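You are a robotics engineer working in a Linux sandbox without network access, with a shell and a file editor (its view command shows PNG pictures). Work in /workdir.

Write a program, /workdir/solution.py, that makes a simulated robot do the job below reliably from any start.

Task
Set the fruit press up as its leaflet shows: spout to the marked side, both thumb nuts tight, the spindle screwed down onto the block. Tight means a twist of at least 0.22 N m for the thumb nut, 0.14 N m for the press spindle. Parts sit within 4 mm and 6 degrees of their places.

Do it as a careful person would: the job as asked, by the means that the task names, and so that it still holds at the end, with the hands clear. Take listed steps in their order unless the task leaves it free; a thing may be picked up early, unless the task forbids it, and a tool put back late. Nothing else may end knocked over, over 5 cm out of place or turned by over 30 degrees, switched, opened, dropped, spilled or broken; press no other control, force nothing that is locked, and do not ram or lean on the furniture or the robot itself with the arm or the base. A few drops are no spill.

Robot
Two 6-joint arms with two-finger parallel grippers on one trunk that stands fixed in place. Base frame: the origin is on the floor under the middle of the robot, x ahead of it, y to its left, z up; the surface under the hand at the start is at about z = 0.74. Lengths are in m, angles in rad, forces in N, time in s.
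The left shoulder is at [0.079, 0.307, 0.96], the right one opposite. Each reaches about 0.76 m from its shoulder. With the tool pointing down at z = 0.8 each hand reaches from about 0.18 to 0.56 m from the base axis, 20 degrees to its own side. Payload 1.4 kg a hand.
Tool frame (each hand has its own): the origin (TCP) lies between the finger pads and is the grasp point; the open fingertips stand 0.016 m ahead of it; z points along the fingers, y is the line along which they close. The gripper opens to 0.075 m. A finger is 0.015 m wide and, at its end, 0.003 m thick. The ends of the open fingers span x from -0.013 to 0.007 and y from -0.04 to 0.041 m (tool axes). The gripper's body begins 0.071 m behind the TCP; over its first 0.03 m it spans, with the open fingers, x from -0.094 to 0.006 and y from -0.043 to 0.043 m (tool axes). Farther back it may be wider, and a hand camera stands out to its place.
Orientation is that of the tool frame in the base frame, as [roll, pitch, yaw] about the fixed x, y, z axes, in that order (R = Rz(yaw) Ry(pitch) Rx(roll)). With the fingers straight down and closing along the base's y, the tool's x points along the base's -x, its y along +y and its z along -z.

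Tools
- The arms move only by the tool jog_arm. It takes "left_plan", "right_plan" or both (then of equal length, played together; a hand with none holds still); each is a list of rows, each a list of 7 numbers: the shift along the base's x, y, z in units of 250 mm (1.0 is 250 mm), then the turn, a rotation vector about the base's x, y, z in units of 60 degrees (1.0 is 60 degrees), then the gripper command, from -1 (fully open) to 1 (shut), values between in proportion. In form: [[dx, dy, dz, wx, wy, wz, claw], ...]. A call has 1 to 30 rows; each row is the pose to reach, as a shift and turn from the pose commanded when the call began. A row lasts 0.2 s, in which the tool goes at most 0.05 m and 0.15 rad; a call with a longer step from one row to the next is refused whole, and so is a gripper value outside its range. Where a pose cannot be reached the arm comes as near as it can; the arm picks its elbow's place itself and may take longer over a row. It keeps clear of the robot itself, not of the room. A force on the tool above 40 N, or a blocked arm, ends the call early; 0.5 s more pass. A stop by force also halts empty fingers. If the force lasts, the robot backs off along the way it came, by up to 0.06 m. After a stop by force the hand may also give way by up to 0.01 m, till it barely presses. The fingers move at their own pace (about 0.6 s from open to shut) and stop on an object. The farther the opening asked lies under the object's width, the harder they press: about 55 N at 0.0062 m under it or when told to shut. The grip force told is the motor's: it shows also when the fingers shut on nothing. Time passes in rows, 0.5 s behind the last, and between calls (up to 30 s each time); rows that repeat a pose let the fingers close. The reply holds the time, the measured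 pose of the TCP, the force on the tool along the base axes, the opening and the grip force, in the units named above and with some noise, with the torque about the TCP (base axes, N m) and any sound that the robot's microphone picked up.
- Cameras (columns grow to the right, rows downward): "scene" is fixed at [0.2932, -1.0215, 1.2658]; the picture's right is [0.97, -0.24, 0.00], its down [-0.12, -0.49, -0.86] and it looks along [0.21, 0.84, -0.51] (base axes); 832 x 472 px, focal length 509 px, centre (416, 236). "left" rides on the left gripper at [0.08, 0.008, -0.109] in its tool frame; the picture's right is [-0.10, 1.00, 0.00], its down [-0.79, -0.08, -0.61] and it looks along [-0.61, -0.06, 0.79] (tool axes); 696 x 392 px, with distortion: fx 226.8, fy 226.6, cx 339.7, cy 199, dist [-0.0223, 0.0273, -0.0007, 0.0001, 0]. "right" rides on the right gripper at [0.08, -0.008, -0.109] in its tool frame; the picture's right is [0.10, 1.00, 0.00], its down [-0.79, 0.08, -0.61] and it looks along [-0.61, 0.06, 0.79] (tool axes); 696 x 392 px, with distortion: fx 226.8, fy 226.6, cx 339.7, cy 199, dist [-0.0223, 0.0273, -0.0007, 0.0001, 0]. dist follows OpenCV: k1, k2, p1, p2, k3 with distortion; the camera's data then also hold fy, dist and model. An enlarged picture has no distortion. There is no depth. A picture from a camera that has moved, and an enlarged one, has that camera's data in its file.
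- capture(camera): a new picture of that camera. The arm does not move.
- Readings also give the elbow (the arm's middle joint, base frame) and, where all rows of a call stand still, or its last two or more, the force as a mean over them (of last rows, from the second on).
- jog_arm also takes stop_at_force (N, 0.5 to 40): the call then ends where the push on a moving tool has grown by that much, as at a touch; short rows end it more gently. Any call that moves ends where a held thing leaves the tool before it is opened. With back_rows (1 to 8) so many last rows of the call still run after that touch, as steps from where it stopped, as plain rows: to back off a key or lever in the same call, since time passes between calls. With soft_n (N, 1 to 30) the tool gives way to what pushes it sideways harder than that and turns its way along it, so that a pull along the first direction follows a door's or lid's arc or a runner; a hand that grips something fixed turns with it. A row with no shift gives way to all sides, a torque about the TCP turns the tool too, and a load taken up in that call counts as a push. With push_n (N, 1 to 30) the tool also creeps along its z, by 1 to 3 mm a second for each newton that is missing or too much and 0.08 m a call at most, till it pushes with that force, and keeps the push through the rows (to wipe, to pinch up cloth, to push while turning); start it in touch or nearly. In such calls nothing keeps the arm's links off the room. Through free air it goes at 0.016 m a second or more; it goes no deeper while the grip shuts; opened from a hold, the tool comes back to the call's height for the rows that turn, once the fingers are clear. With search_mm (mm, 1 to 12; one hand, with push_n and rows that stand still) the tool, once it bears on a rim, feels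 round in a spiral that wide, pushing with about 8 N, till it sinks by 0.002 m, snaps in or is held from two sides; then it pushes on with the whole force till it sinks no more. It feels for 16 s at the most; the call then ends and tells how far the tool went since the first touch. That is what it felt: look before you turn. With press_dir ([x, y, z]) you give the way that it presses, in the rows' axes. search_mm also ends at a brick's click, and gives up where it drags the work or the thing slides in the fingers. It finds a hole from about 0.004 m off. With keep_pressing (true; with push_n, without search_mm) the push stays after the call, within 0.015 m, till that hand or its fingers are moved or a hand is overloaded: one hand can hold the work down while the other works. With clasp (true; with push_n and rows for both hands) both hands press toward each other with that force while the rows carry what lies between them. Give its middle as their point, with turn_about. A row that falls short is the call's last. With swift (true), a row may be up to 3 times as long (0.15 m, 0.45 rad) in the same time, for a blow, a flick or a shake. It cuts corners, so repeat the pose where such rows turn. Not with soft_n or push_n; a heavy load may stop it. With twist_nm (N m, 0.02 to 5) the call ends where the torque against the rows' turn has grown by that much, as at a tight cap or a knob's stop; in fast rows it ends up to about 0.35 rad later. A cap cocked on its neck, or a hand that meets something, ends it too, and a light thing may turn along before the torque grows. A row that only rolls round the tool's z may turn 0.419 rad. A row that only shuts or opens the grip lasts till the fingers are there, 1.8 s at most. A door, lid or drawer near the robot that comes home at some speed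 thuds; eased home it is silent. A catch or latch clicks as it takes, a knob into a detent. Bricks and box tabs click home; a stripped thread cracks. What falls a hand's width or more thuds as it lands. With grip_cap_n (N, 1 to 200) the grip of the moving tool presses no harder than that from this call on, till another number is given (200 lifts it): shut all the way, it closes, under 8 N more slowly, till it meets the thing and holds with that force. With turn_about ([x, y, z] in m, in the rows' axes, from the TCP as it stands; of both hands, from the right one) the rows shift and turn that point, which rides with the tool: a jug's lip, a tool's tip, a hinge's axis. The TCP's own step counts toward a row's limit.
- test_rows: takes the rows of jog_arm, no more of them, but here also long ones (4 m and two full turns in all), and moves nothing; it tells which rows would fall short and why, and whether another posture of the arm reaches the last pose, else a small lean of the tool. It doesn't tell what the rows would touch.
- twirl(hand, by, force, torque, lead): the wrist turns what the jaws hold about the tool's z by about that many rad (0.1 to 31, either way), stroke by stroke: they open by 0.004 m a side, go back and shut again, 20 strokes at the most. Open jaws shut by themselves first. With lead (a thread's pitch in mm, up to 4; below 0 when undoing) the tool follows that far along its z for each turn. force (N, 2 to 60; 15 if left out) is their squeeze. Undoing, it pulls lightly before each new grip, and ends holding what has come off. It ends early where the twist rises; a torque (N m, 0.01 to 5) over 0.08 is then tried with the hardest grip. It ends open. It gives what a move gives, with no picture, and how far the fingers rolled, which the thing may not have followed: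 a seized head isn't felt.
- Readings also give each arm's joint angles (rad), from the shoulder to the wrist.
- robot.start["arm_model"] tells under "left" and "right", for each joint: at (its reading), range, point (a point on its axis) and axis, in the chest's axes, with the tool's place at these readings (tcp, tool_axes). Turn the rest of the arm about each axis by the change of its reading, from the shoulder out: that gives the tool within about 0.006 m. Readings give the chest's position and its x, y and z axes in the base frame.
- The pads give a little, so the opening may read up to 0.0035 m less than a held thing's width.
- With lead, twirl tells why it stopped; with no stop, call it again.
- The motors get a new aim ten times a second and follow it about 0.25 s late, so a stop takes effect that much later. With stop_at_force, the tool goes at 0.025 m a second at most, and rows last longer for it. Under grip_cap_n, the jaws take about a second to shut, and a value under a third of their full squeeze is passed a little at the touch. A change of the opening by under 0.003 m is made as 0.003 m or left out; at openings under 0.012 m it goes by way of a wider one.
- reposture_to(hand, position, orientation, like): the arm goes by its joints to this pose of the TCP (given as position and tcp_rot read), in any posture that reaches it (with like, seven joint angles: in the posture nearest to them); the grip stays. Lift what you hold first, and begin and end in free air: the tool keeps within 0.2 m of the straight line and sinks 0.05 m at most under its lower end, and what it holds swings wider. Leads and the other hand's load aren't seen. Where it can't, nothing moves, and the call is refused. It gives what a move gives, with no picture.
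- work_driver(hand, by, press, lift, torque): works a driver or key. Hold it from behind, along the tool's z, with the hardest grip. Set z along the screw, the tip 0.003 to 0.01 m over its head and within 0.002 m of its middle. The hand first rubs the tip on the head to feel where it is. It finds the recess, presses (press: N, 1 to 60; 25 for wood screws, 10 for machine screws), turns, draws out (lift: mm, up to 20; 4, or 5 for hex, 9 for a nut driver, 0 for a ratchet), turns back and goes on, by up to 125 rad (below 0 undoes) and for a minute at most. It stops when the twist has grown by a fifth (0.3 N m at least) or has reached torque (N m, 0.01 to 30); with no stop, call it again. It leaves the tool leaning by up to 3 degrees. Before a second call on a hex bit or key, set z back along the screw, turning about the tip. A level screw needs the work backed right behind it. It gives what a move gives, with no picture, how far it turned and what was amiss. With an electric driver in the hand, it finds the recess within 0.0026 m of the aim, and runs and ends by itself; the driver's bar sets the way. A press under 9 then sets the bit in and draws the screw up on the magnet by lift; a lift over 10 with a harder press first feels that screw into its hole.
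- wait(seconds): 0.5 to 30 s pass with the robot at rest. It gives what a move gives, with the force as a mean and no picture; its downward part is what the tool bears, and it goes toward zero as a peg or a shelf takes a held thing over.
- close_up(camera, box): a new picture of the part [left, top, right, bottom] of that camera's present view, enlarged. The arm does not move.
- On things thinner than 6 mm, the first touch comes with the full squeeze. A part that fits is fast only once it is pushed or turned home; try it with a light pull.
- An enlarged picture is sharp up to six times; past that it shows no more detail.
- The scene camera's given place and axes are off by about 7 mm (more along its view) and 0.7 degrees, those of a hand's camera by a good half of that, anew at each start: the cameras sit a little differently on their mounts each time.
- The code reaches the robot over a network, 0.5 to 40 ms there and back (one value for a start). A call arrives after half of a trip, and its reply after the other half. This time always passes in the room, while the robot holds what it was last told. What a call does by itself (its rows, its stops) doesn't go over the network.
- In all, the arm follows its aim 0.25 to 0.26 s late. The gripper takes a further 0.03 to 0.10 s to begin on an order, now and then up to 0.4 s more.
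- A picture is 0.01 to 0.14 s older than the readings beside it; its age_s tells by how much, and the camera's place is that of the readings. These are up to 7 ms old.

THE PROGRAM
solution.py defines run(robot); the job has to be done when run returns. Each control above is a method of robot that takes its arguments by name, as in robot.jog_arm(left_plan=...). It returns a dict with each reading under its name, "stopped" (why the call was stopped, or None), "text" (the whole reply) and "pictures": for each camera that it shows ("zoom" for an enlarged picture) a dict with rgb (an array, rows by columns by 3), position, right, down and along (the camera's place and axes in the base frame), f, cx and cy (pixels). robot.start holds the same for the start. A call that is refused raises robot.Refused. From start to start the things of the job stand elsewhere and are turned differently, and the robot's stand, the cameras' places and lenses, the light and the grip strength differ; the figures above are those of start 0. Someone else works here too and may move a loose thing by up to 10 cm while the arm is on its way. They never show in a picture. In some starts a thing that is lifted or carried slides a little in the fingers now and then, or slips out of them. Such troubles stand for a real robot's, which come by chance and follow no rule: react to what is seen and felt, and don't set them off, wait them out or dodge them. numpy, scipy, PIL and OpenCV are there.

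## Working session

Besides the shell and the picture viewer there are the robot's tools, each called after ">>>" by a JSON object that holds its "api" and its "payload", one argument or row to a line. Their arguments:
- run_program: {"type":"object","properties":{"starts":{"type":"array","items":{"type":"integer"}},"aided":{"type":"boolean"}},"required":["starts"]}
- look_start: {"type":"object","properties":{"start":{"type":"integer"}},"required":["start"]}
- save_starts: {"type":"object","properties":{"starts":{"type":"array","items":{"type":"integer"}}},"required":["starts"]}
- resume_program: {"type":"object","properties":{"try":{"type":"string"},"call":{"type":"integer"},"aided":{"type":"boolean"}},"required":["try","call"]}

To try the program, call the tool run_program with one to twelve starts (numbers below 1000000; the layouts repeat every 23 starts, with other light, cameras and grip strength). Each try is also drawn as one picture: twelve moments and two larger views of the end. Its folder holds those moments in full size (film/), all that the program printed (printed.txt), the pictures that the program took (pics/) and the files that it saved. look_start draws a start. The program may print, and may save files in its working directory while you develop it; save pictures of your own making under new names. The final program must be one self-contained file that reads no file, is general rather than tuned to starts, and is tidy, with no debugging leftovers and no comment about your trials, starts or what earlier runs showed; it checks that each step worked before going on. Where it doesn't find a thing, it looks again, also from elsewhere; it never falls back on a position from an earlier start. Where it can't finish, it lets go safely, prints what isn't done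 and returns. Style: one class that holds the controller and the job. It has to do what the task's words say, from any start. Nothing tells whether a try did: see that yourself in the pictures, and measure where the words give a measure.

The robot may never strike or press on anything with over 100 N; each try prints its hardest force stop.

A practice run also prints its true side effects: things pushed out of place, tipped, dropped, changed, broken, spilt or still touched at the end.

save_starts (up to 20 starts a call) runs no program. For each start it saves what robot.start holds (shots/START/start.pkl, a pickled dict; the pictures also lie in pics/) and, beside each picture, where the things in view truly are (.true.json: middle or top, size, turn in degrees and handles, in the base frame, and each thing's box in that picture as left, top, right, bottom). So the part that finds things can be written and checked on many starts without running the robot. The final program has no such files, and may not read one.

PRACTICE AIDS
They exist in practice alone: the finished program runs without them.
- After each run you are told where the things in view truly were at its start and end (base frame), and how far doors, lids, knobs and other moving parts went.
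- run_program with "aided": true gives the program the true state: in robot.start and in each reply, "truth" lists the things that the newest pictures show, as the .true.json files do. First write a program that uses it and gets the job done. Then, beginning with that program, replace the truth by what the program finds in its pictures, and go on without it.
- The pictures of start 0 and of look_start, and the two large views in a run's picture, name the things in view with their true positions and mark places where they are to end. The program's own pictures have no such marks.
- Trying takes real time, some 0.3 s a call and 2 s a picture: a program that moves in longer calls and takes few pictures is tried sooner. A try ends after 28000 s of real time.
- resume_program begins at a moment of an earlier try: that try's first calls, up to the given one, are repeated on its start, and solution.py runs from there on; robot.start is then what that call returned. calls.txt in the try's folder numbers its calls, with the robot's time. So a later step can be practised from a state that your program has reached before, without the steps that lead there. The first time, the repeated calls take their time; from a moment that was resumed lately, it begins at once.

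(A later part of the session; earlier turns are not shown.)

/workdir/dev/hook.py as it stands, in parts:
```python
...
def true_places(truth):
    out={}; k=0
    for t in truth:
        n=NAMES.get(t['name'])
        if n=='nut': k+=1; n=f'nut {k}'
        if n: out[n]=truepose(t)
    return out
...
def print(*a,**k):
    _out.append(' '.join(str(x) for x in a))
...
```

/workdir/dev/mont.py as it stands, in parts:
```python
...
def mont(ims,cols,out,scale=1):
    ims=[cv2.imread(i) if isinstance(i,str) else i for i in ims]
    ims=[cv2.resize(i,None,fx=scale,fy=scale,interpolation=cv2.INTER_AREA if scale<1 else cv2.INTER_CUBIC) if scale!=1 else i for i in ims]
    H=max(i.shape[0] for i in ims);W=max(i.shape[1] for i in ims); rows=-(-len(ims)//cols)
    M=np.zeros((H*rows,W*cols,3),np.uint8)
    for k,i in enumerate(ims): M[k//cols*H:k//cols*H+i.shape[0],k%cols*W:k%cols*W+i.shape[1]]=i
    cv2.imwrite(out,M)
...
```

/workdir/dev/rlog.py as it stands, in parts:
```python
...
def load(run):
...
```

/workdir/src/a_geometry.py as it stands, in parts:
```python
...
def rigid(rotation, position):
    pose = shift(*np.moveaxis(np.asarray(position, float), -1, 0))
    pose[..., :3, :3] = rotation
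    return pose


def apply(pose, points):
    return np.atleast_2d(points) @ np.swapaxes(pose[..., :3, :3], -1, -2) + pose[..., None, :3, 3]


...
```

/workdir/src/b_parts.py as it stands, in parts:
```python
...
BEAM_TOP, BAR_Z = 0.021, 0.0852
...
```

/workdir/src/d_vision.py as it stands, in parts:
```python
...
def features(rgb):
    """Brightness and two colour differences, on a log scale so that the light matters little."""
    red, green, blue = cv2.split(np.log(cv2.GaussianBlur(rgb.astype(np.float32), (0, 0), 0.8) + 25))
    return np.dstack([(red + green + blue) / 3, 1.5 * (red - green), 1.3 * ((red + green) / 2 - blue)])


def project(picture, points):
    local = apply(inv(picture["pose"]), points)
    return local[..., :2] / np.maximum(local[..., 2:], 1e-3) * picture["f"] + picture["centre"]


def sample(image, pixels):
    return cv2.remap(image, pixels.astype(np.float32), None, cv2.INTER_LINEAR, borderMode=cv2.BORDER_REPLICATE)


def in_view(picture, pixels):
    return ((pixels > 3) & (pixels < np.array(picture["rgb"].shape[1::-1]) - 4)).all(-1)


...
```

```bash
cd /workdir; cat src/i_move.py; cat dev/devp.py dev/tfind.py dev/e8.py dev/hook.py
```

```text
    # Planning the moves of parts.

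    def stance_costs(self, hand, part, poses, rise):
        """What it costs to stand at each grip of a part in each pose, to back off and to rise from there."""
        tools = poses[:, None] @ part["grips"]
        stages = np.array([tools, tools @ shift(z=-RUN_UP / 2), tools @ shift(z=-RUN_UP), shift(z=rise) @ tools])
        joints = self.joints_for(hand, stages)
        free = slack(joints).min(0)
        costs = np.where((free > 0.03 * part["spare"]) & (abs(tools[..., 2, 1]) < 0.4), 0.15 / (abs(free) + 0.05), np.inf)
        index = np.nonzero(np.isfinite(costs))
        if len(index[0]):
            bodies = self.arm(hand, joints[(slice(None), *index)], part["gape"])[:6]
            rooms = clearance(bodies, self.things(part["name"]), TABLE_Z - 0.003)
            room = np.minimum(rooms.min(0), rooms[2] - 0.006)
            costs[index] += np.where(room > 0.0025 * part["spare"], 0.005 / (abs(room) + 1e-9), np.inf)
            costs[index] += 0.3 * (1 + tools[index][:, 2, 2])
        return costs + part["penalties"] / 2

    def seat_costs(self, hand, part, seats):
        """The stance costs at a seat, for grips that also leave a straight way between it and free air."""
        costs = self.stance_costs(hand, part, seats, part["depth"] + HOVER)
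        if part["sag"]:
            costs = np.minimum(costs + 1, self.stance_costs(hand, part, seats, part["depth"] + HOVER + part["sag"]))
        costs[:, part["penalties"] >= ROUGH] = np.inf
        index = np.nonzero(np.isfinite(costs))
        if len(index[0]):
            offsets = EXITS @ self.places["frame"][:3, :3].T + [0, 0, part["depth"] + HOVER]
            poses = rigid(np.eye(3), offsets)[:, :, None] @ seats[index[0]]
            joints = self.joints_for(hand, poses @ part["grips"][index[1]])
            bodies = self.arm(hand, joints, part["gape"])[:6] + [(SHAPES[part["name"]], poses)]
            rooms = np.where(slack(joints) > 0.03 * part["spare"], clearance(bodies, self.things(part["name"])), 0)
            room = np.where(rooms > MARGIN, np.minimum.accumulate(rooms, axis=1), 0).max((0, 1))
            costs[index] += np.where(room > 0.006 * part["spare"], 0.004 / (abs(room) + 1e-9), np.inf)
        return costs

    def seat_of(self, name):
        """Where a part belongs: on the frame's axes, drawn halfway to the middle of the part that it sits on."""
        part, frame = PARTS[name], self.places["frame"]
        below = (inv(frame) @ self.places[part["on"]])[:2, 3]
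        return frame @ shift(*(below if name == "spindle" else below / 2)) @ part["at"]

    def free_spots(self, name, count):
        """Poses in which a part could be put down on the table for a new grip."""
        x, y, spin = self.random.uniform((-0.42, -0.24, -PI), (0.42, 0.12, PI), (20 * count, 3)).T
        spots = self.places["frame"] @ shift(x, y) @ turn("z", spin) @ lying(name)
        above = np.array([spots, shift(z=0.08) @ spots])
        return spots[clearance([(SHAPES[name], above)], self.things(name), 0).min(0) > 0.03][:count]

    def choose_grip(self, name):
        """The hand and tool pose to take a part with: for its seat if that is easy, else for a stop on the table."""
        part, options = PARTS[name], []
        starts, seats = self.places[name] @ part["turns"], self.seat_of(name) @ part["seatings"]
        for hand in SIDE:
            takes = self.stance_costs(hand, part, starts, LIFT)
            totals = takes + np.minimum(self.seat_costs(hand, part, seats).min(0), DETOUR)
            first, grip = np.unravel_index(np.argmin(totals), totals.shape)
            options.append((totals[first, grip], hand, starts[first] @ part["grips"][grip]))
        cost, hand, tool = min(options, key=lambda option: option[0])
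        if np.isinf(cost):
            raise RuntimeError(f"no hand can reach the {name}")
        self.note("plan", name, (cost, hand, tool, tool, True))
        return hand, tool

    def choose_end(self, hand):
        """Where the held part goes next, and whether that is its seat or a spot on the table for a new grip."""
        name, pose = self.held[hand]
        part, seat = PARTS[name], self.seat_of(name)
        hold = dict(part, grips=inv(pose)[None], penalties=np.zeros(1), spare=0.2)
        seats = seat @ (FINE_WAYS if len(part["seatings"]) > 2 else part["seatings"])
        costs = self.seat_costs(hand, hold, seats)[:, 0]
        best = (costs.min(), seats[np.argmin(costs)], True)
        if best[0] > DETOUR + 1:
            puts = {side: self.seat_costs(side, part, seat @ part["seatings"]).min(0) for side in SIDE}
            good = {side: np.argsort(costs)[:60] for side, costs in puts.items()}
            for number, spot in enumerate(self.free_spots(name, 400)):
                if number > 60 and best[0] < DETOUR + 2:
                    break
                ways = spot @ part["turns"]
                drops = self.stance_costs(hand, hold, ways, LIFT)[:, 0] + 1
                if drops.min() + 1 < best[0]:
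                    again = min((self.stance_costs(side, dict(part, grips=part["grips"][some], penalties=part["penalties"][some]),
                                                   ways, LIFT) + puts[side][some]).min() for side, some in good.items())
                    best = min(best, (drops.min() + min(again, 100), ways[np.argmin(drops)], False), key=lambda end: end[0])
        if np.isinf(best[0]):
            raise RuntimeError(f"there is no place for the {name}")
        self.note("plan", name, (best[0], hand, best[1] @ inv(pose), best[1], best[2]))
        return best[1:]

    # Moving parts.

    def holder(self, name):
        return next((hand for hand, load in self.held.items() if load and load[0] == name), None)

    def take(self, name, hand, goal):
        """Grips a part at a tool pose, following the part if it stands a little off, and lifts it."""
        part = PARTS[name]
        self.park(OTHER[hand])
        self.gape[hand] = part["gape"]
        if not self.travel(hand, self.joints_for(hand, goal @ shift(z=-RUN_UP))):
            raise InterruptedError(f"no way to the {name}")
        for back in (0.025, 0):
            before = self.places[name]
            if not self.look(hand, name):
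                raise InterruptedError(f"the {name} is not where it was")
            spin = 0 if len(part["turns"]) > 2 else gap(before, self.places[name])[5]
            goal = shift(*self.places[name][:3, 3]) @ turn("z", spin) @ shift(*-before[:3, 3]) @ goal
            self.glide(hand, goal @ shift(z=-back), 0.3)
        self.settle(hand, goal)
        width = self.jaws(hand, 0, grip_cap_n=200)
        self.note("took", hand, name, width)
        self.held[hand] = (name, squeezed(name, inv(self.tool(hand)) @ self.places.pop(name)))
        self.aims[hand] = self.read_pose(hand)
        self.glide(hand, shift(z=LIFT) @ goal, 0.25)
        self.settle(hand, shift(z=LIFT) @ goal, 0.003)
        self.check_hold(hand)
        return hand

    def check_hold(self, hand):
        """Looks how a part lies in the fingers. Tells whether it was made out there."""
        name, pose = self.held[hand]
        guess = self.tool(hand) @ pose
        for slop in (1, 3):
            seen, _, score = seek(self.close_look(hand, name, guess), SHAPES[name], guess,
                                  slop ** 2 * spread(0.002, 0.002, 0.04, 0.04), self.screens(hand, name), 0.008 * slop, 4 * slop)
            self.note("hold", hand, name, guess, seen, score)
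            if score > 0.5:
                self.held[hand] = (name, inv(self.tool(hand)) @ seen)
                return True
        return False

    def tool_for(self, hand, pose):
        """The tool pose that brings the held part to a pose."""
        return pose @ inv(self.held[hand][1])

    def let_go(self, hand):
        name, pose = self.held[hand]
        self.relax(hand)
        tool = self.tool(hand)
        self.places[name], self.held[hand] = tool @ pose, None
        self.jaws(hand, PARTS[name]["gape"])
        self.glide(hand, tool @ shift(z=-RUN_UP), 0.3)

    def put_down(self, hand, spot):
        name = self.held[hand][0]
        if not self.travel(hand, self.joints_for(hand, self.tool_for(hand, shift(z=LIFT) @ spot))):
            raise InterruptedError(f"no way to put the {name} down")
        self.check_hold(hand)
        self.glide(hand, self.tool_for(hand, shift(z=0.01) @ spot), 0.2)
        self.glide(hand, self.tool_for(hand, shift(z=-0.003) @ spot), 0.15)
        self.let_go(hand)
        self.places[name] = spot
        if not self.look(hand, name):
            raise InterruptedError(f"the {name} is not where it was put")

    def measure_load(self, hand, hands):
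        name, pose = self.held[hand]
        seen = self.gauge(name, self.tool(hand) @ pose, hands, spread(0.003, 0.003, 0.04, 0.04))
        if seen is None:
            raise InterruptedError(f"the {name} can't be made out in the hand")
        self.held[hand] = (name, inv(self.tool(hand)) @ seen)
        return seen

    def lower(self, hand, seat, start):
        """Lowers the held part from a height into its seat, wiggling where it catches. Tells how high it stays."""
        def height():
            return (inv(seat) @ self.tool(hand) @ self.held[hand][1])[2, 3]

        def lead():
            return self.read_pose(hand)[2, 3] - self.aims[hand][2, 3]

        free, wiggles = lead(), [(0.0012 + 0.0002 * step, 2.4 * step) for step in range(10)]
        for level in np.r_[start - 0.003, start - 0.006, np.arange(start - 0.009, 0, -0.007), -0.003, -0.003]:
            self.glide(hand, self.tool_for(hand, shift(z=level) @ seat), 0.15)
            while height() > max(level, 0) + 0.0035 and lead() > free + 0.008:
                self.note("caught", height(), lead() - free)
                if not wiggles:
                    return height()
                radius, bearing = wiggles.pop(0)
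                aside = shift(radius * np.cos(bearing), radius * np.sin(bearing), height() - 0.001)
                self.settle(hand, self.tool_for(hand, seat @ aside), 0.0012)
            self.note("miss", self.held[hand][0], gap(self.tool(hand) @ self.held[hand][1], seat))
        return height()

    def insert(self, hand, seat):
        """Lines the held part up over its seat and lowers it in."""
        name, watcher = self.held[hand][0], OTHER[hand]
        depth = PARTS[name]["depth"]
        above = self.joints_for(hand, self.tool_for(hand, shift(z=depth + HOVER) @ seat))
        path = self.arm(hand, above)[:6] + self.arm(hand, self.joints_for(hand, self.tool_for(hand, seat)))[:6]
        eye = (self.tool(hand, above) @ self.mount(hand))[:3, 3]
        if not self.travel(hand, above):
            raise InterruptedError(f"no way to the seat of the {name}")
        self.check_hold(hand)
        brink = shift(z=depth + 0.004) @ seat
        hands = [hand, watcher] if self.view(watcher, name, brink, [eye], path, with_frame=True) else [hand]
        for _ in range(4):
            miss = gap(self.measure_load(hand, hands), brink)
            self.note("miss", name, miss)
            if norm(miss[:2]) < 0.0012 and abs(miss[2]) < 0.004 and norm(miss[3:5]) < 0.02:
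                break
            self.settle(hand, self.tool_for(hand, brink), 0.0004)
        if self.lower(hand, seat, depth + 0.004) > 0.0035:
            self.settle(hand, self.tool_for(hand, shift(z=depth + HOVER) @ seat), 0.002)
            raise InterruptedError(f"the {name} doesn't go in")
        self.let_go(hand)
        seen = self.gauge(name, self.places[name], hands, spread(0.003, 0.003, 0.03, 0.04))
        self.note("seated", name, seen, seat)
        if seen is None:
            raise InterruptedError(f"the {name} is not in its seat")
        self.places[name] = seen

    def seated(self, name):
        if name not in self.places:
            return False
        pose = inv(self.seat_of(name)) @ self.places[name]
        askew = abs(wrap(yaw_of(pose), 2 * PI / len(PARTS[name]["seatings"]))) if len(PARTS[name]["seatings"]) < 3 else 0
        return norm(pose[:2, 3]) < 0.0035 and pose[2, 3] < 0.005 and max(lean_of(pose), askew) < 0.075

    def recover(self, name):
        """Gets the hands free after a mishap and finds the part again, unless it is still held."""
        hand = self.holder(name)
        if hand and self.reading[hand + "_grip_width"] < PARTS[name]["widths"].min() / 3:
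            self.held[hand] = None
        elif hand and not self.check_hold(hand):
            self.note("unsure hold")
        if not self.holder(name):
            for hand in SIDE:
                self.jaws(hand, max(self.gape[hand], PARTS[name]["gape"]))
            self.find(name)

    def install(self, name):
        """Brings a part to its seat, by way of the table where the first grip doesn't suit, and tightens it."""
        for _ in range(14):
            try:
                if self.seated(name):
                    return self.screw(name) if name in THREADS else None
                hand = self.holder(name) or self.take(name, *self.choose_grip(name))
                end, final = self.choose_end(hand)
                self.insert(hand, end) if final else self.put_down(hand, end)
            except InterruptedError as mishap:
                print(f"Trying again: {mishap}")
                self.recover(name)
        raise RuntimeError(f"the {name} didn't get to its place")
class Dev(Press):
    def __init__(s,robot):
        s.spy=Spy(robot); d=pickle.loads(SNAP) if SNAP else {}
        if d: s.spy.start=dict(robot.start); s.spy.start['pictures']=d['lenses']; s.spy.n=d.pop('n')
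        Press.__init__(s,s.spy); s.t0=time.time(); s.__dict__.update(d)
        s.spy.extra=lambda: dict(places=dict(s.places),errors=dict(s.errors),mounts=dict(s.mounts),reading={k:v for k,v in s.reading.items() if k not in('pictures','text','arm_model')},held=dict(s.held))
    def true(s,name,near):
        c=[truepose(t) for t in s.spy.truth if NAMES.get(t['name'])==name.split()[0]]
        return min(c,key=lambda P:norm(P[:3,3]-near[:3,3])) if c else None
    def vs(s,name,pose):
        T=s.true(name,pose); F=s.true('frame',EYE)
        if F is not None: s.F=F
        if T is None or not hasattr(s,'F'): return ''
        return 'vs true '+str(mm(gap(T,s.F@inv(s.places['frame'])@pose)))
    def note(s,what,*a):
        head=f'[{s.spy.n} {s.spy.t:.0f}s] {what}'
        if what in('look','bearing','gauge','hold'):
            h,n,g,p,sc=a; s.spy.log[-1].update(tag=what,fit=(n,g,p,sc)); print(head,h,n,round(sc,2),mm(gap(g,p)),s.vs(n,p) if what in('gauge','look') else '')
        elif what=='plan':
            n,b=a; T=b[2]; print(head,n,b[1],'cost',round(b[0],2),'final' if b[4] else f'stage {b[3][:2,3]}','tilt',round(np.degrees(np.arccos(-T[2,2]))),'heading',round(np.degrees(np.arctan2(T[1,1],T[0,1]))-90),'at',apply(inv(s.places[n])@T,PINCH)[0] if n in s.places else '')
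        elif what=='miss': h=[h for h in SIDE if s.held[h]][0]; print(head,a[0],mm(a[1]),'F',s.reading[h+'_contact_force'],s.vs(a[0],s.tool(h)@s.held[h][1]))
        elif what=='seated': print(head,a[0],None if a[1] is None else (mm(gap(a[2],a[1])),s.vs(a[0],a[1]),'z',round(float(a[1][2,3]-.74),4)))
        else: print(head,*[round(float(x),4) if isinstance(x,float) else x for x in a])
    def seeded(s):
        s.places=true_places(s.spy.truth); F=s.F=s.places['frame']
        for y in np.arange(.21,.4,.01):
            Lf=F@shift(.05,y,0)
            if clearance([(SHAPES[n],p) for n,p in s.places.items()],[(SHAPES['leaflet'],Lf)],0)>.015: break
        s.places['leaflet']=Lf
        for h in SIDE:
            s.travel(h,np.array([0,-.5,1.7,1.5,0,0])); print('fingers',s.find_fingers(h)); s.park(h)
        for h in SIDE: s.learn_arm(h)
        print('frame',mm(gap(F,s.places['frame']))); D=s.places['frame']@inv(F)
        s.places={k:v if k=='frame' else D@v for k,v in s.places.items()}
    KEEP=('places','sights','held','gape','errors','mounts','first_joints','aims','F','random')
    def snap(s,label=''):
        d={k:getattr(s,k) for k in s.KEEP if hasattr(s,k)}; d['lenses']={h:{k:(v if k!='rgb' else np.zeros(v.shape[:2]+(0,))) for k,v in p.items()} for h,p in s.lenses.items()}
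        d['n']=s.spy.n; pickle.dump(d,open(f'snap{s.spy.n}.pkl','wb')); print('SNAP',s.spy.n,label); flush()
    def done(s,tail=0):
        print('real',round(time.time()-s.t0),'sim',s.spy.t,'calls',s.spy.n,'in calls',round(sum(l['real'] for l in s.spy.log))); s.spy.save(); flush(tail)
def tfind(s,name):
    s.places.pop(name,None)
    for h in SIDE: s.park(h)
    for cam in ('scene','left','right'):
        s.spy.capture(camera=cam)
        c=[truepose(t) for t in s.spy.truth if NAMES.get(t['name'])==name.split()[0]]
        c=[s.places['frame']@inv(s.F)@T for T in c]
        c=[T for T in c if all(norm(T[:3,3]-P[:3,3])>.015 for k,P in s.places.items() if k[:3]==name[:3])]
        if c: s.places[name]=c[0]; print('found',name,c[0][:3,3],np.degrees(lean_of(c[0]))); return
    raise RuntimeError('lost '+name)
Dev.find=tfind
def tr(p,name):
    t=[t for t in p.spy.truth if NAMES.get(t['name'])==name.split()[0]]
    t=min(t,key=lambda t:norm(np.array(t['centre'])-p.places[name][:3,3])) if t else None
    return t and (t['centre'],t['yaw'],t['tilt'])
def hook(p,hand,name,point,tilt,last,span):
    print('R',name,tr(p,name))
    if name!='spindle': return
    first=last+span; first-=(first-yaw_of(p.places[name]))%(PI/2)
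    for cap in (28,200):
        p.swing(hand,point,tilt,first); p.settle(hand,pinch(point,first,tilt),.002); w=p.jaws(hand,0,grip_cap_n=cap); p.aims[hand]=p.read_pose(hand); o=[]; T0=p.tool(hand)
        for j in range(8):
            p.play(hand,p.joints_for(hand,np.array([shift(*point)@turn('z',-.05)@shift(*-point)@p.tool(hand)]*3))); p.spy.capture(camera=hand)
            o.append((round(np.degrees(gap(p.tool(hand),T0)[5])),round(float(p.twist(hand)),2),p.reading[hand+'_grip_width'],tr(p,name)[1]))
            if o[-1][1]>.9: break
        print('R cap',cap,w,o,tr(p,name),tr(p,'frame')); p.relax(hand); p.jaws(hand,FULL_GAPE); p.grip_point(hand,name); first+=wrap(yaw_of(p.places[name])-first,PI/2)
Dev.hook=hook
def run(robot):
    p=Dev(robot)
    try:
        p.seeded()
        for n in PARTS: p.install(n); flush()
        for h in SIDE: p.park(h)
    except Exception: print(traceback.format_exc()); p.snap('error')
    finally: p.done()


import pickle, time, traceback
np.set_printoptions(precision=4, suppress=True, linewidth=200)
NAMES={'slatted press basket':'basket','juice pan':'pan','pressing plate':'plate','packing block':'block','cross beam':'beam','thumb nut':'nut','spindle rest':'rest','press spindle':'spindle','press frame':'frame'}
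def truepose(t):
    c=np.array(t['centre'],float); Y=turn('z',np.radians(t['yaw']))
    if t['name']=='press spindle': return shift(*c)@Y@turn('x',np.radians(t['tilt']))@shift(z=-.048)
    c[2]-=t['size'][2]/2
    if t['tilt']==0: c[2]=t['foot_top_z'][0]
    return shift(*c)@Y@shift(y=.016*(t['name']=='juice pan'))
class Spy:
    def __init__(s,robot):
        s.robot=robot; s.start=robot.start; s.Refused=robot.Refused; s.log=[]; s.tag=None; s.truth=robot.start.get('truth',[]); s.n=0; s.extra=None; s.t=0
    def __getattr__(s,name):
        def f(**k):
            t=time.time(); r=getattr(s.robot,name)(**k); s.n+=1
            e={a:b for a,b in r.items() if a!='pictures'}; e['pictures']={c:{a:b for a,b in p.items() if a!='rgb'} for c,p in r.get('pictures',{}).items()}
            s.log.append(dict(n=s.n,name=name,tag=s.tag,args=k,r=e,real=time.time()-t,extra=s.extra() if s.extra and name=='close_up' else None))
            if r.get('truth'): s.truth=r['truth']
            if 'time_s' in r: s.t=r['time_s']
            if r.get('stopped'): print(f'  [{s.n}] stopped:',r['stopped'])
            for line in r.get('text','').split('\n'):
                if name not in('close_up','capture') and not line.startswith(('left_','right_','time_s','chest','truth','left joints','right joints','stops so far','stopped in')) and line.strip(): print(f'  [{s.n}] text:',line[:300])
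            return r
        return f
    def save(s): pickle.dump(s.log,open('log.pkl','wb'))
def true_places(truth):
    out={}; k=0
    for t in truth:
        n=NAMES.get(t['name'])
        if n=='nut': k+=1; n=f'nut {k}'
        if n: out[n]=truepose(t)
    return out
def mm(g): return np.round(np.r_[g[:3]*1000,np.degrees(g[3:])],1).tolist()
_print=print; _out=[]
def print(*a,**k):
    _out.append(' '.join(str(x) for x in a))
def flush(tail=0):
    open('dev.txt','w').write('\n'.join(_out)+'\n')
    for l in (_out[-tail:] if tail else []): _print(l[:200])
```

```bash
cd /workdir; cat dev/lib.py dev/rlog.py dev/mont.py dev/e4.py dev/t11.py; ls runs; df -h /workdir | tail -1
```

```text
import glob,sys,os,pickle,json,time
import numpy as np
np.set_printoptions(precision=4,suppress=True,linewidth=170)
def source(upto='z'):
    return '\n\n'.join(open(f).read().rstrip('\n')+'\n' for f in sorted(glob.glob('/workdir/src/*.py')) if os.path.basename(f)[0]<=upto)
exec(compile(source(),'sol','exec'))
from rlog import load
from mont import mont
def readpose(r,h): return rigid(Rotation.from_euler('xyz',r[h+'_tcp_rot']).as_matrix(), r[h+'_position'])
CAM0={h:rigid(np.array([[-0.0974*s,-0.787,-0.6092],[0.9953,-0.077*s,-0.0597*s],[0,-0.6122,0.7907]]),(0.0801,0.0079*s,-0.109)) for h,s in SIDE.items()}
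for h in CAM0: CAM0[h][:3,:3]=Rotation.from_matrix(CAM0[h][:3,:3]).as_matrix()
def loadpic(l):
    p=dict(l['pic']); p['rgb']=cv2.imread(p['file'])[...,::-1].copy()
    if 'dist' in p:
        K=np.array([[p['f'],0,p['cx']-.5],[0,p['fy'],p['cy']-.5],[0,0,1]]); K2=K.copy(); K2[1,1]=p['f']; p['rgb']=cv2.undistort(p['rgb'],K,np.array(p['dist'],float),None,K2)
    p['features']=features(p['rgb']); p['hand']=l['args']['camera']; p['read']=l['read']; p['centre']=np.array([p['cx'],p['cy']])-.5
    p['pose']=rigid(np.array([p['right'],p['down'],p['along']],float).T,p['position'])
    if p['hand']!='scene': p['pose']=readpose(l['read'],p['hand'])@CAM0[p['hand']]
    return p
def draw(pic,items,bodies=(),k=2,crop=True,r=16):
    im=cv2.resize(np.ascontiguousarray(pic['rgb'][...,::-1]),None,fx=k,fy=k,interpolation=cv2.INTER_CUBIC); allp=[]
    for j,(form,pose) in enumerate(items):
        _,uv,_=outline(pic,form,pose,list(bodies)+[it for i,it in enumerate(items) if i!=j]); uv=(uv+.5)*k-.5; allp.append(uv)
        for p in uv: cv2.circle(im,(int(p[0]*16),int(p[1]*16)),r,[(255,255,0),(0,255,0),(255,0,255)][j%3],-1,cv2.LINE_AA,4)
    allp=np.vstack(allp)
    if crop and len(allp):
        a=np.maximum(allp.min(0)-25,0).astype(int); b=(allp.max(0)+25).astype(int); im=im[a[1]:b[1],a[0]:b[0]]
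    return im
def truepose(t):
    c=np.array(t['centre'],float); Y=turn('z',np.radians(t['yaw']))
    if t['name']=='press spindle': return shift(*c)@Y@turn('x',np.radians(t['tilt']))@shift(z=-.048)
    c[2]=t['foot_top_z'][0]
    return shift(*c)@Y@shift(y=.016*(t['name']=='juice pan'))
def bundle(pics,Ms,make,par,free,rounds=4,L=4,bodies=lambda i:(),sig=1.0):
    for it in range(rounds):
        sh=make(par); A=np.zeros((len(free),)*2); b=np.zeros(len(free)); sc=[]
        shs=[make({**par,k:par[k]+1e-5}) for k in free]
        for i,pic in enumerate(pics):
            Ms[i],_,s=match([pic],sh,Ms[i],spread(.01,.01,.1,.1),bodies(i),widths=(L,3,2)); sc.append(s); M=Ms[i]
            eye=pic['pose'][:3,3]; e=apply(inv(M),eye)[0]
            q,uv,nrm=outline(pic,sh,M,bodies(i)); allq=apply(M,contours(sh,e)[0])
            idx=[np.argmin(norm(allq-x,axis=1)) for x in q]
            Jp=np.array([((project(pic,apply(M,contours(s2,e)[0][idx]))-uv)*nrm).sum(1)/1e-5 for s2 in shs]).T
            pos,st=crossings(pic,uv,nrm,L+2)
            local=apply(inv(pic['pose']),q)
            g=(np.c_[nrm,-(nrm*local[:,:2]).sum(1)/local[:,2]]*pic['f']/local[:,2:])@pic['pose'][:3,:3].T; J=np.c_[g,np.cross(q-M[:3,3],g)]
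            w=st*np.exp(-.5*(pos/sig)**2); w=w/(w.sum(1)+.15)[:,None]; W=w.sum(1); y=(w*pos).sum(1)
            Hi=inv(J.T@(J*W[:,None])+np.eye(6)*1); B=Jp.T@(J*W[:,None])
            A+=Jp.T@(Jp*W[:,None])-B@Hi@B.T; b+=Jp.T@y-B@Hi@J.T@y
        d=np.linalg.solve(A+np.eye(len(free))/.001**2,b)*1.3
        for k,v in zip(free,d): par[k]+=v
    print({k:round(float(v)*1000,2) for k,v in par.items()},np.round(sc,2))
    return par
def spypic(l):
    p=dict(l['pic']); p['rgb']=cv2.imread(p['file'])[...,::-1].copy(); p['features']=features(p['rgb']); p['hand']=h=l['args']['camera']
    p['centre']=np.array([p['cx'],p['cy']])-.5; p['x']=x=l['extra']; p['tag']=l['tag']; p['n']=l['n']; p['truth']=l['r'].get('truth')
    p['q']=solve(h,readpose(x['reading'],h)); e=x['errors'][h]
    p['tool']=true_links(h,p['q'],e)[-1] if len(e)>15 else links(h,p['q']+sagged(h,p['q'],e))[-1]; p['pose']=p['tool']@nudge(EYE,np.r_[0,0,0,e[-3:]])@x['mounts'][h]
    return p
exec(open('/workdir/dev/hook.py').read().split('_print=print')[0])
import types
def restore(run,n=None):
    L=load(run); st=int(run.split('start')[1])
    l=[l for l in L if l['extra'] and (n is None or l['n']<=n)][-1]; x=l['extra']
    start=dict(x['reading']); start['pictures']={h:dict(json.load(open(glob.glob(f'/workdir/runs/{run}*')[0]+f'/pics/000_{h}.json')),rgb=np.zeros((392,696,3))) for h in SIDE}
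    P=Press(types.SimpleNamespace(start=start)); P.places=dict(x['places']); P.errors=dict(x['errors']); P.mounts=dict(x['mounts']); P.held=dict(x['held'])
    P.gape={h:start[h+'_grip_width'] for h in SIDE}
    return P,L
import pickle,glob,json,cv2,numpy as np,os
def load(run):
    run=glob.glob(f'/workdir/runs/{run}*')[0]
    log=pickle.load(open(run+'/log.pkl','rb'))
    files=sorted(glob.glob(run+'/pics/*.png'),key=lambda f:int(os.path.basename(f).split('_')[0]))
    k=sum(len(l['r']['pictures']) for l in log); files=files[len(files)-k:]
    i=0; last=None
    for l in log:
        if 'left_position' in l['r']: last=l['r']
        l['read']=last
        for c,p in l['r']['pictures'].items():
            p['file']=files[i]; i+=1; l['pic']=p
    return log
import sys,cv2,numpy as np
def mont(ims,cols,out,scale=1):
    ims=[cv2.imread(i) if isinstance(i,str) else i for i in ims]
    ims=[cv2.resize(i,None,fx=scale,fy=scale,interpolation=cv2.INTER_AREA if scale<1 else cv2.INTER_CUBIC) if scale!=1 else i for i in ims]
    H=max(i.shape[0] for i in ims);W=max(i.shape[1] for i in ims); rows=-(-len(ims)//cols)
    M=np.zeros((H*rows,W*cols,3),np.uint8)
    for k,i in enumerate(ims): M[k//cols*H:k//cols*H+i.shape[0],k%cols*W:k%cols*W+i.shape[1]]=i
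    cv2.imwrite(out,M)
if __name__=='__main__': mont(sys.argv[3:],int(sys.argv[1]),'/tmp/m.png',float(sys.argv[2]))
def seed(p,spy):
    p.places=true_places(spy.truth); F=p.places['frame']
    p.places['leaflet']=F@shift(0.05,0.21,0)
    spy.extra=lambda: dict(places={k:v.copy() for k,v in p.places.items()},errors={h:p.errors[h].copy() for h in SIDE},mounts=dict(p.mounts),reading={k:v for k,v in p.reading.items() if k not in('pictures','text','arm_model')},held=dict(p.held))
def run(robot):
    spy=Spy(robot); p=Press(spy); seed(p,spy); true=dict(p.places); t0=time.time()
    try:
        for h in SIDE: print('park',p.park(h))
        for h,s in SIDE.items():
            spy.tag='fingers'; m0=p.mounts[h].copy()
            for b,q in ((.7,(-.5,1.7,1.5)),(0,(-.5,1.7,1.5)),(-.7,(-.5,1.7,1.5)),(0,(0.,1.35,1.5))):
                spy.tag='move'; ok=p.travel(h,np.array([b*s,*q,0,0]))
                spy.tag='survey'; p.picture(h)
                for box in ([0,0,348,196],[348,0,696,196]): spy.tag='tile'; spy.close_up(camera=h,box=box)
                spy.tag='fingers'; p.mounts[h]=m0.copy(); sc=p.find_fingers(h); print(h,ok,'fingers',round(sc,2),mm(gap(m0,p.mounts[h]))[:3])
            eyes=[]
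            for k in range(8):
                spy.tag='move'; ok=p.view(h,'frame',p.places['frame'],eyes,margin=.05); eyes.append((p.tool(h)@p.mount(h))[:3,3])
                spy.tag='frame'; T0=p.tool(h)
                sc=p.sight(h,spread(.01,.01,.05,.05) if k==0 else spread(.005,.005,.02,.02),.06 if k==0 else .025)
                print(h,k,ok,round(sc,2),eyes[-1],'shift',mm(gap(T0,p.tool(h))),'frame',mm(gap(true['frame'],p.places['frame'])))
                if k>0:
                  cam=dict(pose=p.tool(h)@p.mount(h),f=226.8,centre=np.array([339.7,199]),rgb=np.zeros((392,696,1)))
                  for n,P in true.items():
                    if n in('frame','leaflet'): continue
                    if len(outline(cam,SHAPES[n],P,p.screens(h,n))[0])>.8*max(30,len(outline(cam,SHAPES[n],P,[])[0])):
                        spy.tag=n; p.picture(h,apply(P,SHAPES[n]['middle'])[0],SHAPES[n]['radius']+.012)
            for n in (('pan','plate','block') if h=='left' else ('basket','beam','nut 1','spindle')):
                spy.tag='move'; p.view(h,n,true[n],margin=.035); cam=dict(pose=p.tool(h)@p.mount(h),f=226.8,centre=np.array([339.7,199]),rgb=np.zeros((392,696,1)))
                for m,P in true.items():
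                    if m!='leaflet' and len(outline(cam,SHAPES[m],P,p.screens(h,m))[0])>.7*max(30,len(outline(cam,SHAPES[m],P,[])[0])):
                        spy.tag=m; p.picture(h,apply(P,SHAPES[m]['middle'])[0],SHAPES[m]['radius']+.012)
            print(p.errors[h]); spy.tag='move'; p.park(h)
        print('real',time.time()-t0,'sim',spy.t,'calls',spy.n,sum(l['real'] for l in spy.log))
    finally: spy.save(); flush()
from lib import *
import types
T=json.load(open('truth.json'))
only=os.environ.get('ONLY','').split(',')
for st in map(int,sys.argv[1:]):
    start=pickle.load(open(f'../shots/{st}/start.pkl','rb')); P=Press(types.SimpleNamespace(start=start)); P.errors={h:USUAL_ERRORS for h in SIDE}
    P.places=true_places(T[str(st)]); P.places.setdefault('frame',shift(.495,-.25,.74)@turn('z',-PI/2)); out=[]; t=time.time(); cost=[]
    for y in np.arange(.21,.4,.01):
        Lf=P.places['frame']@shift(.05,y,0)
        if clearance([(SHAPES[n],p) for n,p in P.places.items()],[(SHAPES['leaflet'],Lf)],0)>.015: break
    P.places['leaflet']=Lf; out.append(f'y{y:.2f}')
    P.note=lambda w,n,b: cost.append(b[0])
    for n in PARTS:
        if n not in P.places or (only[0] and n not in only): P.places[n]=P.seat_of(n); continue
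        o=n+':'
        for k in range(4):
            try: h,Tl=P.choose_grip(n)
            except RuntimeError as e: o+='FAIL'; P.places[n]=P.seat_of(n); break
            o+=f'{h[0]}{cost[-1]:.1f}/{np.degrees(np.arccos(-Tl[2,2])):.0f} '
            P.held[h]=(n,squeezed(n,inv(Tl)@P.places.pop(n)))
            try: b,final=P.choose_end(h); o+=f'({cost[-1]:.1f}) '
            except RuntimeError as e: o+='FAIL2'; final=True
            P.held[h]=None; P.places[n]=b
            if final and n in THREADS:
                try: w=P.sweep(n); o+=f'S{w[0][0]}{np.degrees(w[1]):.0f}/{np.degrees(w[3]):.0f}/{cost[-1]:.1f} '
                except RuntimeError: o+='FAILS'
            if final: break
        out.append(o)
    print(st,' '.join(out),round(time.time()-t),flush=True)
002_start0
003_start0
004_start0
005_start0
006_start1
007_start1
007_start2
007_start3
007_start4
008_start2
009_start2
010_start2
011_start2
012_start2
013_start2
014_start0
014_start1
015_start0
015_start17
015_start3
015_start6
015_start7
015_start9
/dev/vda        252G  3.8G   78G   5% /
```

```bash
cd /workdir/dev; python - <<'P'
from rlog import load
from mont import mont
L=load('007_start2')
fs=[l['pic']['file'] for l in L if l['tag']=='survey']
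import cv2
mont([cv2.imread(f)[::-1,::-1].copy() for f in fs],2,'/tmp/m.png')
print(len(fs), [ (l['pic']['f'],l['pic']['cx'],l['pic']['cy']) for l in L if l['tag'] in('survey','tile')][:3], cv2.imread(fs[0]).shape)
P
cat /workdir/shots/0/pics/*scene*.true.json | head -c 2500
```

```text
8 [(224.8, 343.3, 197.2), (449.7, 656.5, 394.4), (449.4, 11.7, 394.3)] (390, 696, 3)
{"time_s": 0.0, "things": [{"name": "juice pan", "centre": [0.585, 0.087, 0.751], "size": [0.132, 0.164, 0.022], "yaw": 95.0, "tilt": 0, "foot_top_z": [0.74, 0.762], "box": [391, 171, 458, 202]}, {"name": "slatted press basket", "centre": [0.268, -0.245, 0.782], "size": [0.105, 0.102, 0.085], "yaw": 64.0, "tilt": 0, "foot_top_z": [0.74, 0.825], "box": [262, 229, 328, 302]}, {"name": "pressing plate", "centre": [0.386, 0.117, 0.754], "size": [0.084, 0.082, 0.028], "yaw": 71.0, "tilt": 0, "foot_top_z": [0.74, 0.768], "box": [324, 180, 360, 200]}, {"name": "packing block", "centre": [0.557, 0.216, 0.756], "size": [0.048, 0.047, 0.032], "yaw": -173.0, "tilt": 0, "foot_top_z": [0.74, 0.772], "box": [393, 156, 412, 173]}, {"name": "cross beam", "centre": [0.598, -0.392, 0.751], "size": [0.216, 0.036, 0.022], "yaw": 86.0, "tilt": 0, "foot_top_z": [0.74, 0.762], "box": [477, 261, 540, 354]}, {"name": "thumb nut", "centre": [0.458, -0.339, 0.793], "size": [0.034, 0.034, 0.022], "yaw": -67.0, "tilt": 0, "foot_top_z": [0.782, 0.804], "box": [404, 264, 426, 284]}, {"name": "thumb nut", "centre": [0.478, -0.385, 0.793], "size": [0.034, 0.034, 0.022], "yaw": -67.0, "tilt": 0, "foot_top_z": [0.782, 0.804], "box": [423, 278, 446, 299]}, {"name": "press spindle", "centre": [0.401, -0.564, 0.748], "size": [0.058, 0.021, 0.096], "yaw": 15.0, "tilt": 85, "foot_top_z": [0.734, 0.763], "box": [394, 382, 449, 441]}, {"name": "spindle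 rest", "centre": [0.48, -0.39, 0.761], "size": [0.15, 0.05, 0.042], "yaw": -67.0, "tilt": 0, "foot_top_z": [0.74, 0.782], "box": [396, 275, 480, 350]}, {"name": "press frame", "centre": [0.495, -0.15, 0.833], "size": [0.224, 0.16, 0.187], "yaw": -90.0, "tilt": 0, "foot_top_z": [0.74, 0.927], "box": [363, 138, 466, 277]}, {"name": "clay seedling pot", "centre": [0.05, 0.705, 0.964], "size": [0.084, 0.084, 0.078], "yaw": 0.0, "tilt": 0, "foot_top_z": [0.925, 1.003], "box": [207, 38, 217, 69]}]}
```

View /tmp/m.png

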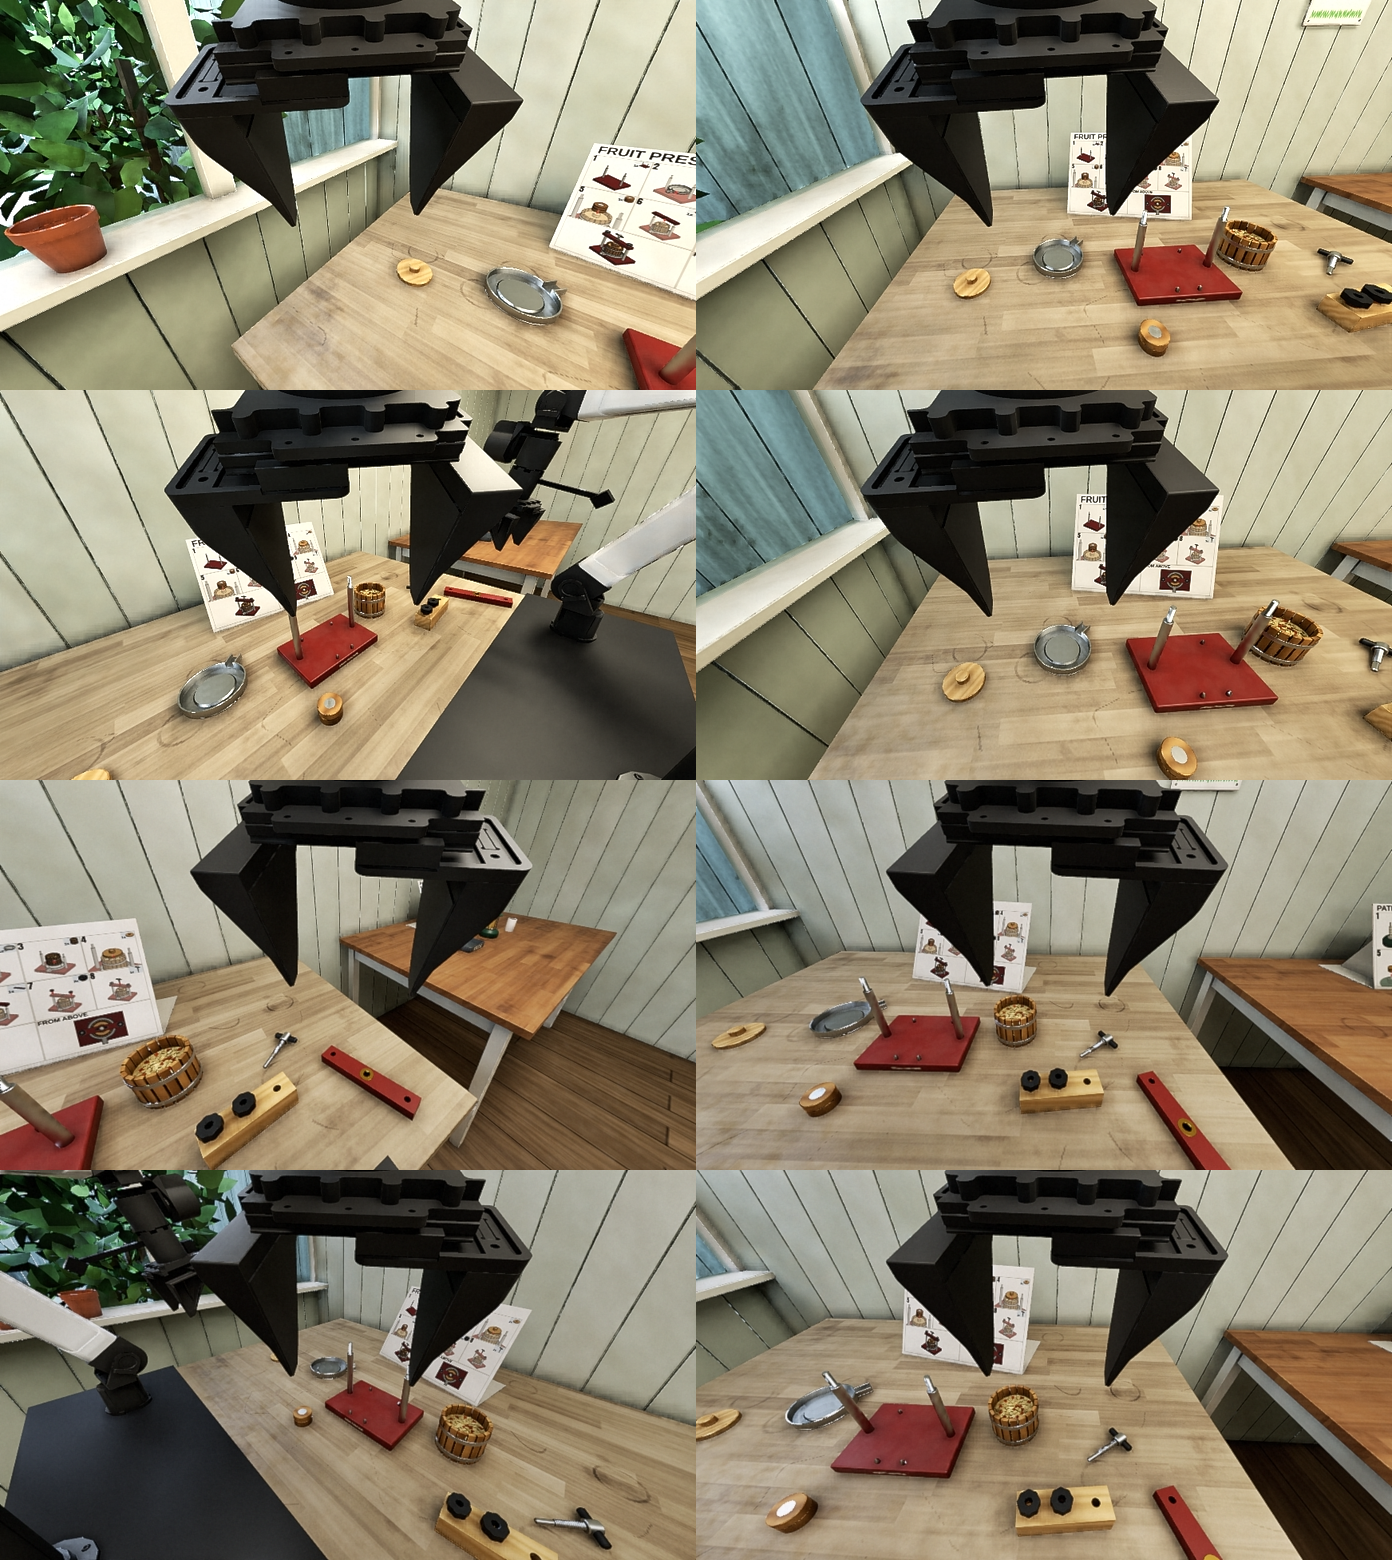

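```bash
cd /workdir/dev; cat > c1.py <<'P'
from lib import *
T=json.load(open('truth.json'))
import collections
S=collections.defaultdict(list)
def disc(r,z,n=60,r0=0):
    g=np.random.default_rng(0); a=g.uniform(0,6.3,n); q=np.sqrt(g.uniform(r0**2,r**2,n)); return np.c_[q*np.cos(a),q*np.sin(a),0*a+z]
def rect(x,y,z,n=60):
    g=np.random.default_rng(0); return np.c_[g.uniform(-x,x,n),g.uniform(-y,y,n),np.full(n,z)]
PT=dict(frame=rect(.07,.06,.025),beam=rect(.08,.01,.021),pan=disc(.055,.01),basket=disc(.045,.07),plate=disc(.032,.012),block=disc(.015,.016),nut=disc(.008,.015),rest=rect(.02,.015,.03)+[.045,0,0],spindle=rect(.015,.001,BAR_Z))
ext=[]
for st in range(20):
    s=pickle.load(open(f'../shots/{st}/start.pkl','rb')); p=s['pictures']['scene']
    pic=dict(rgb=p['rgb'],features=features(p['rgb']),f=p['f'],centre=np.array([p['cx'],p['cy']])-.5,pose=rigid(np.array([p['right'],p['down'],p['along']],float).T,p['position']))
    P=true_places(T[str(st)]); F=P.get('frame')
    if F is None: continue
    ext.append([(inv(F)@v)[:2,3] for v in P.values()])
    px=project(pic,apply(F,rect(.5,.2,0,800))); px=px[in_view(pic,px)]
    tab=np.median(sample(pic['features'],px[None])[0],0); S['table'].append(tab)
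    S['table_sd'].append(1.48*np.median(abs(sample(pic['features'],px[None])[0]-tab),0))
    for n,v in P.items():
        n=n.split()[0]; px=project(pic,apply(v,PT[n]))
        if in_view(pic,px).all(): S[n].append(np.median(sample(pic['features'],px[None])[0],0)-tab)
for n,v in S.items(): print(n,len(v),*[np.percentile(v,q,axis=0).round(2) for q in (10,50,90)])
e=np.vstack(ext); print(e.min(0),e.max(0))
for st in range(20):
    F=true_places(T[str(st)]).get('frame')
    print(st,None if F is None else (F[:2,3],[apply(inv(F),t['centre'])[0].round(2) for t in T[str(st)] if 'pot' in t['name']][:1]))
P
OMP_NUM_THREADS=1 python c1.py
```

```text
table 19 [4.8  0.15 0.31] [5.02 0.19 0.4 ] [5.18 0.25 0.45]
table_sd 19 [0.24 0.05 0.06] [0.28 0.07 0.1 ] [0.55 0.12 0.2 ]
pan 19 [-0.63 -0.24 -0.37] [-0.32 -0.17 -0.29] [-0.09 -0.03 -0.1 ]
basket 19 [-0.81  0.22  0.27] [-0.46  0.33  0.47] [-0.18  0.39  0.59]
plate 19 [-0.42  0.02  0.12] [-0.01  0.09  0.24] [0.08 0.15 0.29]
block 19 [-0.74 -0.09 -0.21] [-0.5   0.33  0.46] [-0.05  0.41  0.66]
beam 19 [-0.58  0.4   0.11] [-0.46  1.02  0.33] [-0.22  1.15  0.4 ]
nut 38 [-1.46 -0.2  -0.36] [-0.99 -0.14 -0.28] [-0.63  0.09  0.03]
spindle 19 [-0.74 -0.18 -0.31] [-0.25 -0.1  -0.21] [0.1  0.03 0.01]
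rest 19 [-0.   -0.05  0.1 ] [0.21 0.01 0.17] [0.4  0.22 0.44]
frame 19 [-0.6   0.6   0.07] [-0.5   0.84  0.21] [-0.22  1.02  0.33]
[-0.481 -0.269] [0.5512 0.298 ]
0 (array([ 0.495, -0.15 ]), [array([-0.86, -0.44,  0.22])])
1 (array([ 0.495, -0.1  ]), [])
2 (array([0.495, 0.   ]), [])
3 (array([0.495, 0.05 ]), [])
4 (array([ 0.495, -0.1  ]), [])
5 (array([0.385, 0.385]), [])
6 (array([ 0.495, -0.15 ]), [])
7 (array([ 0.495, -0.05 ]), [])
8 None
9 (array([ 0.495, -0.15 ]), [])
10 (array([ 0.495, -0.15 ]), [])
11 (array([0.495, 0.   ]), [])
12 (array([ 0.495, -0.25 ]), [])
13 (array([ 0.495, -0.1  ]), [])
14 (array([ 0.495, -0.05 ]), [])
15 (array([ 0.495, -0.1  ]), [])
16 (array([0.495, 0.   ]), [])
17 (array([ 0.545, -0.05 ]), [])
18 (array([ 0.495, -0.05 ]), [])
19 (array([0.545, 0.05 ]), [])
```

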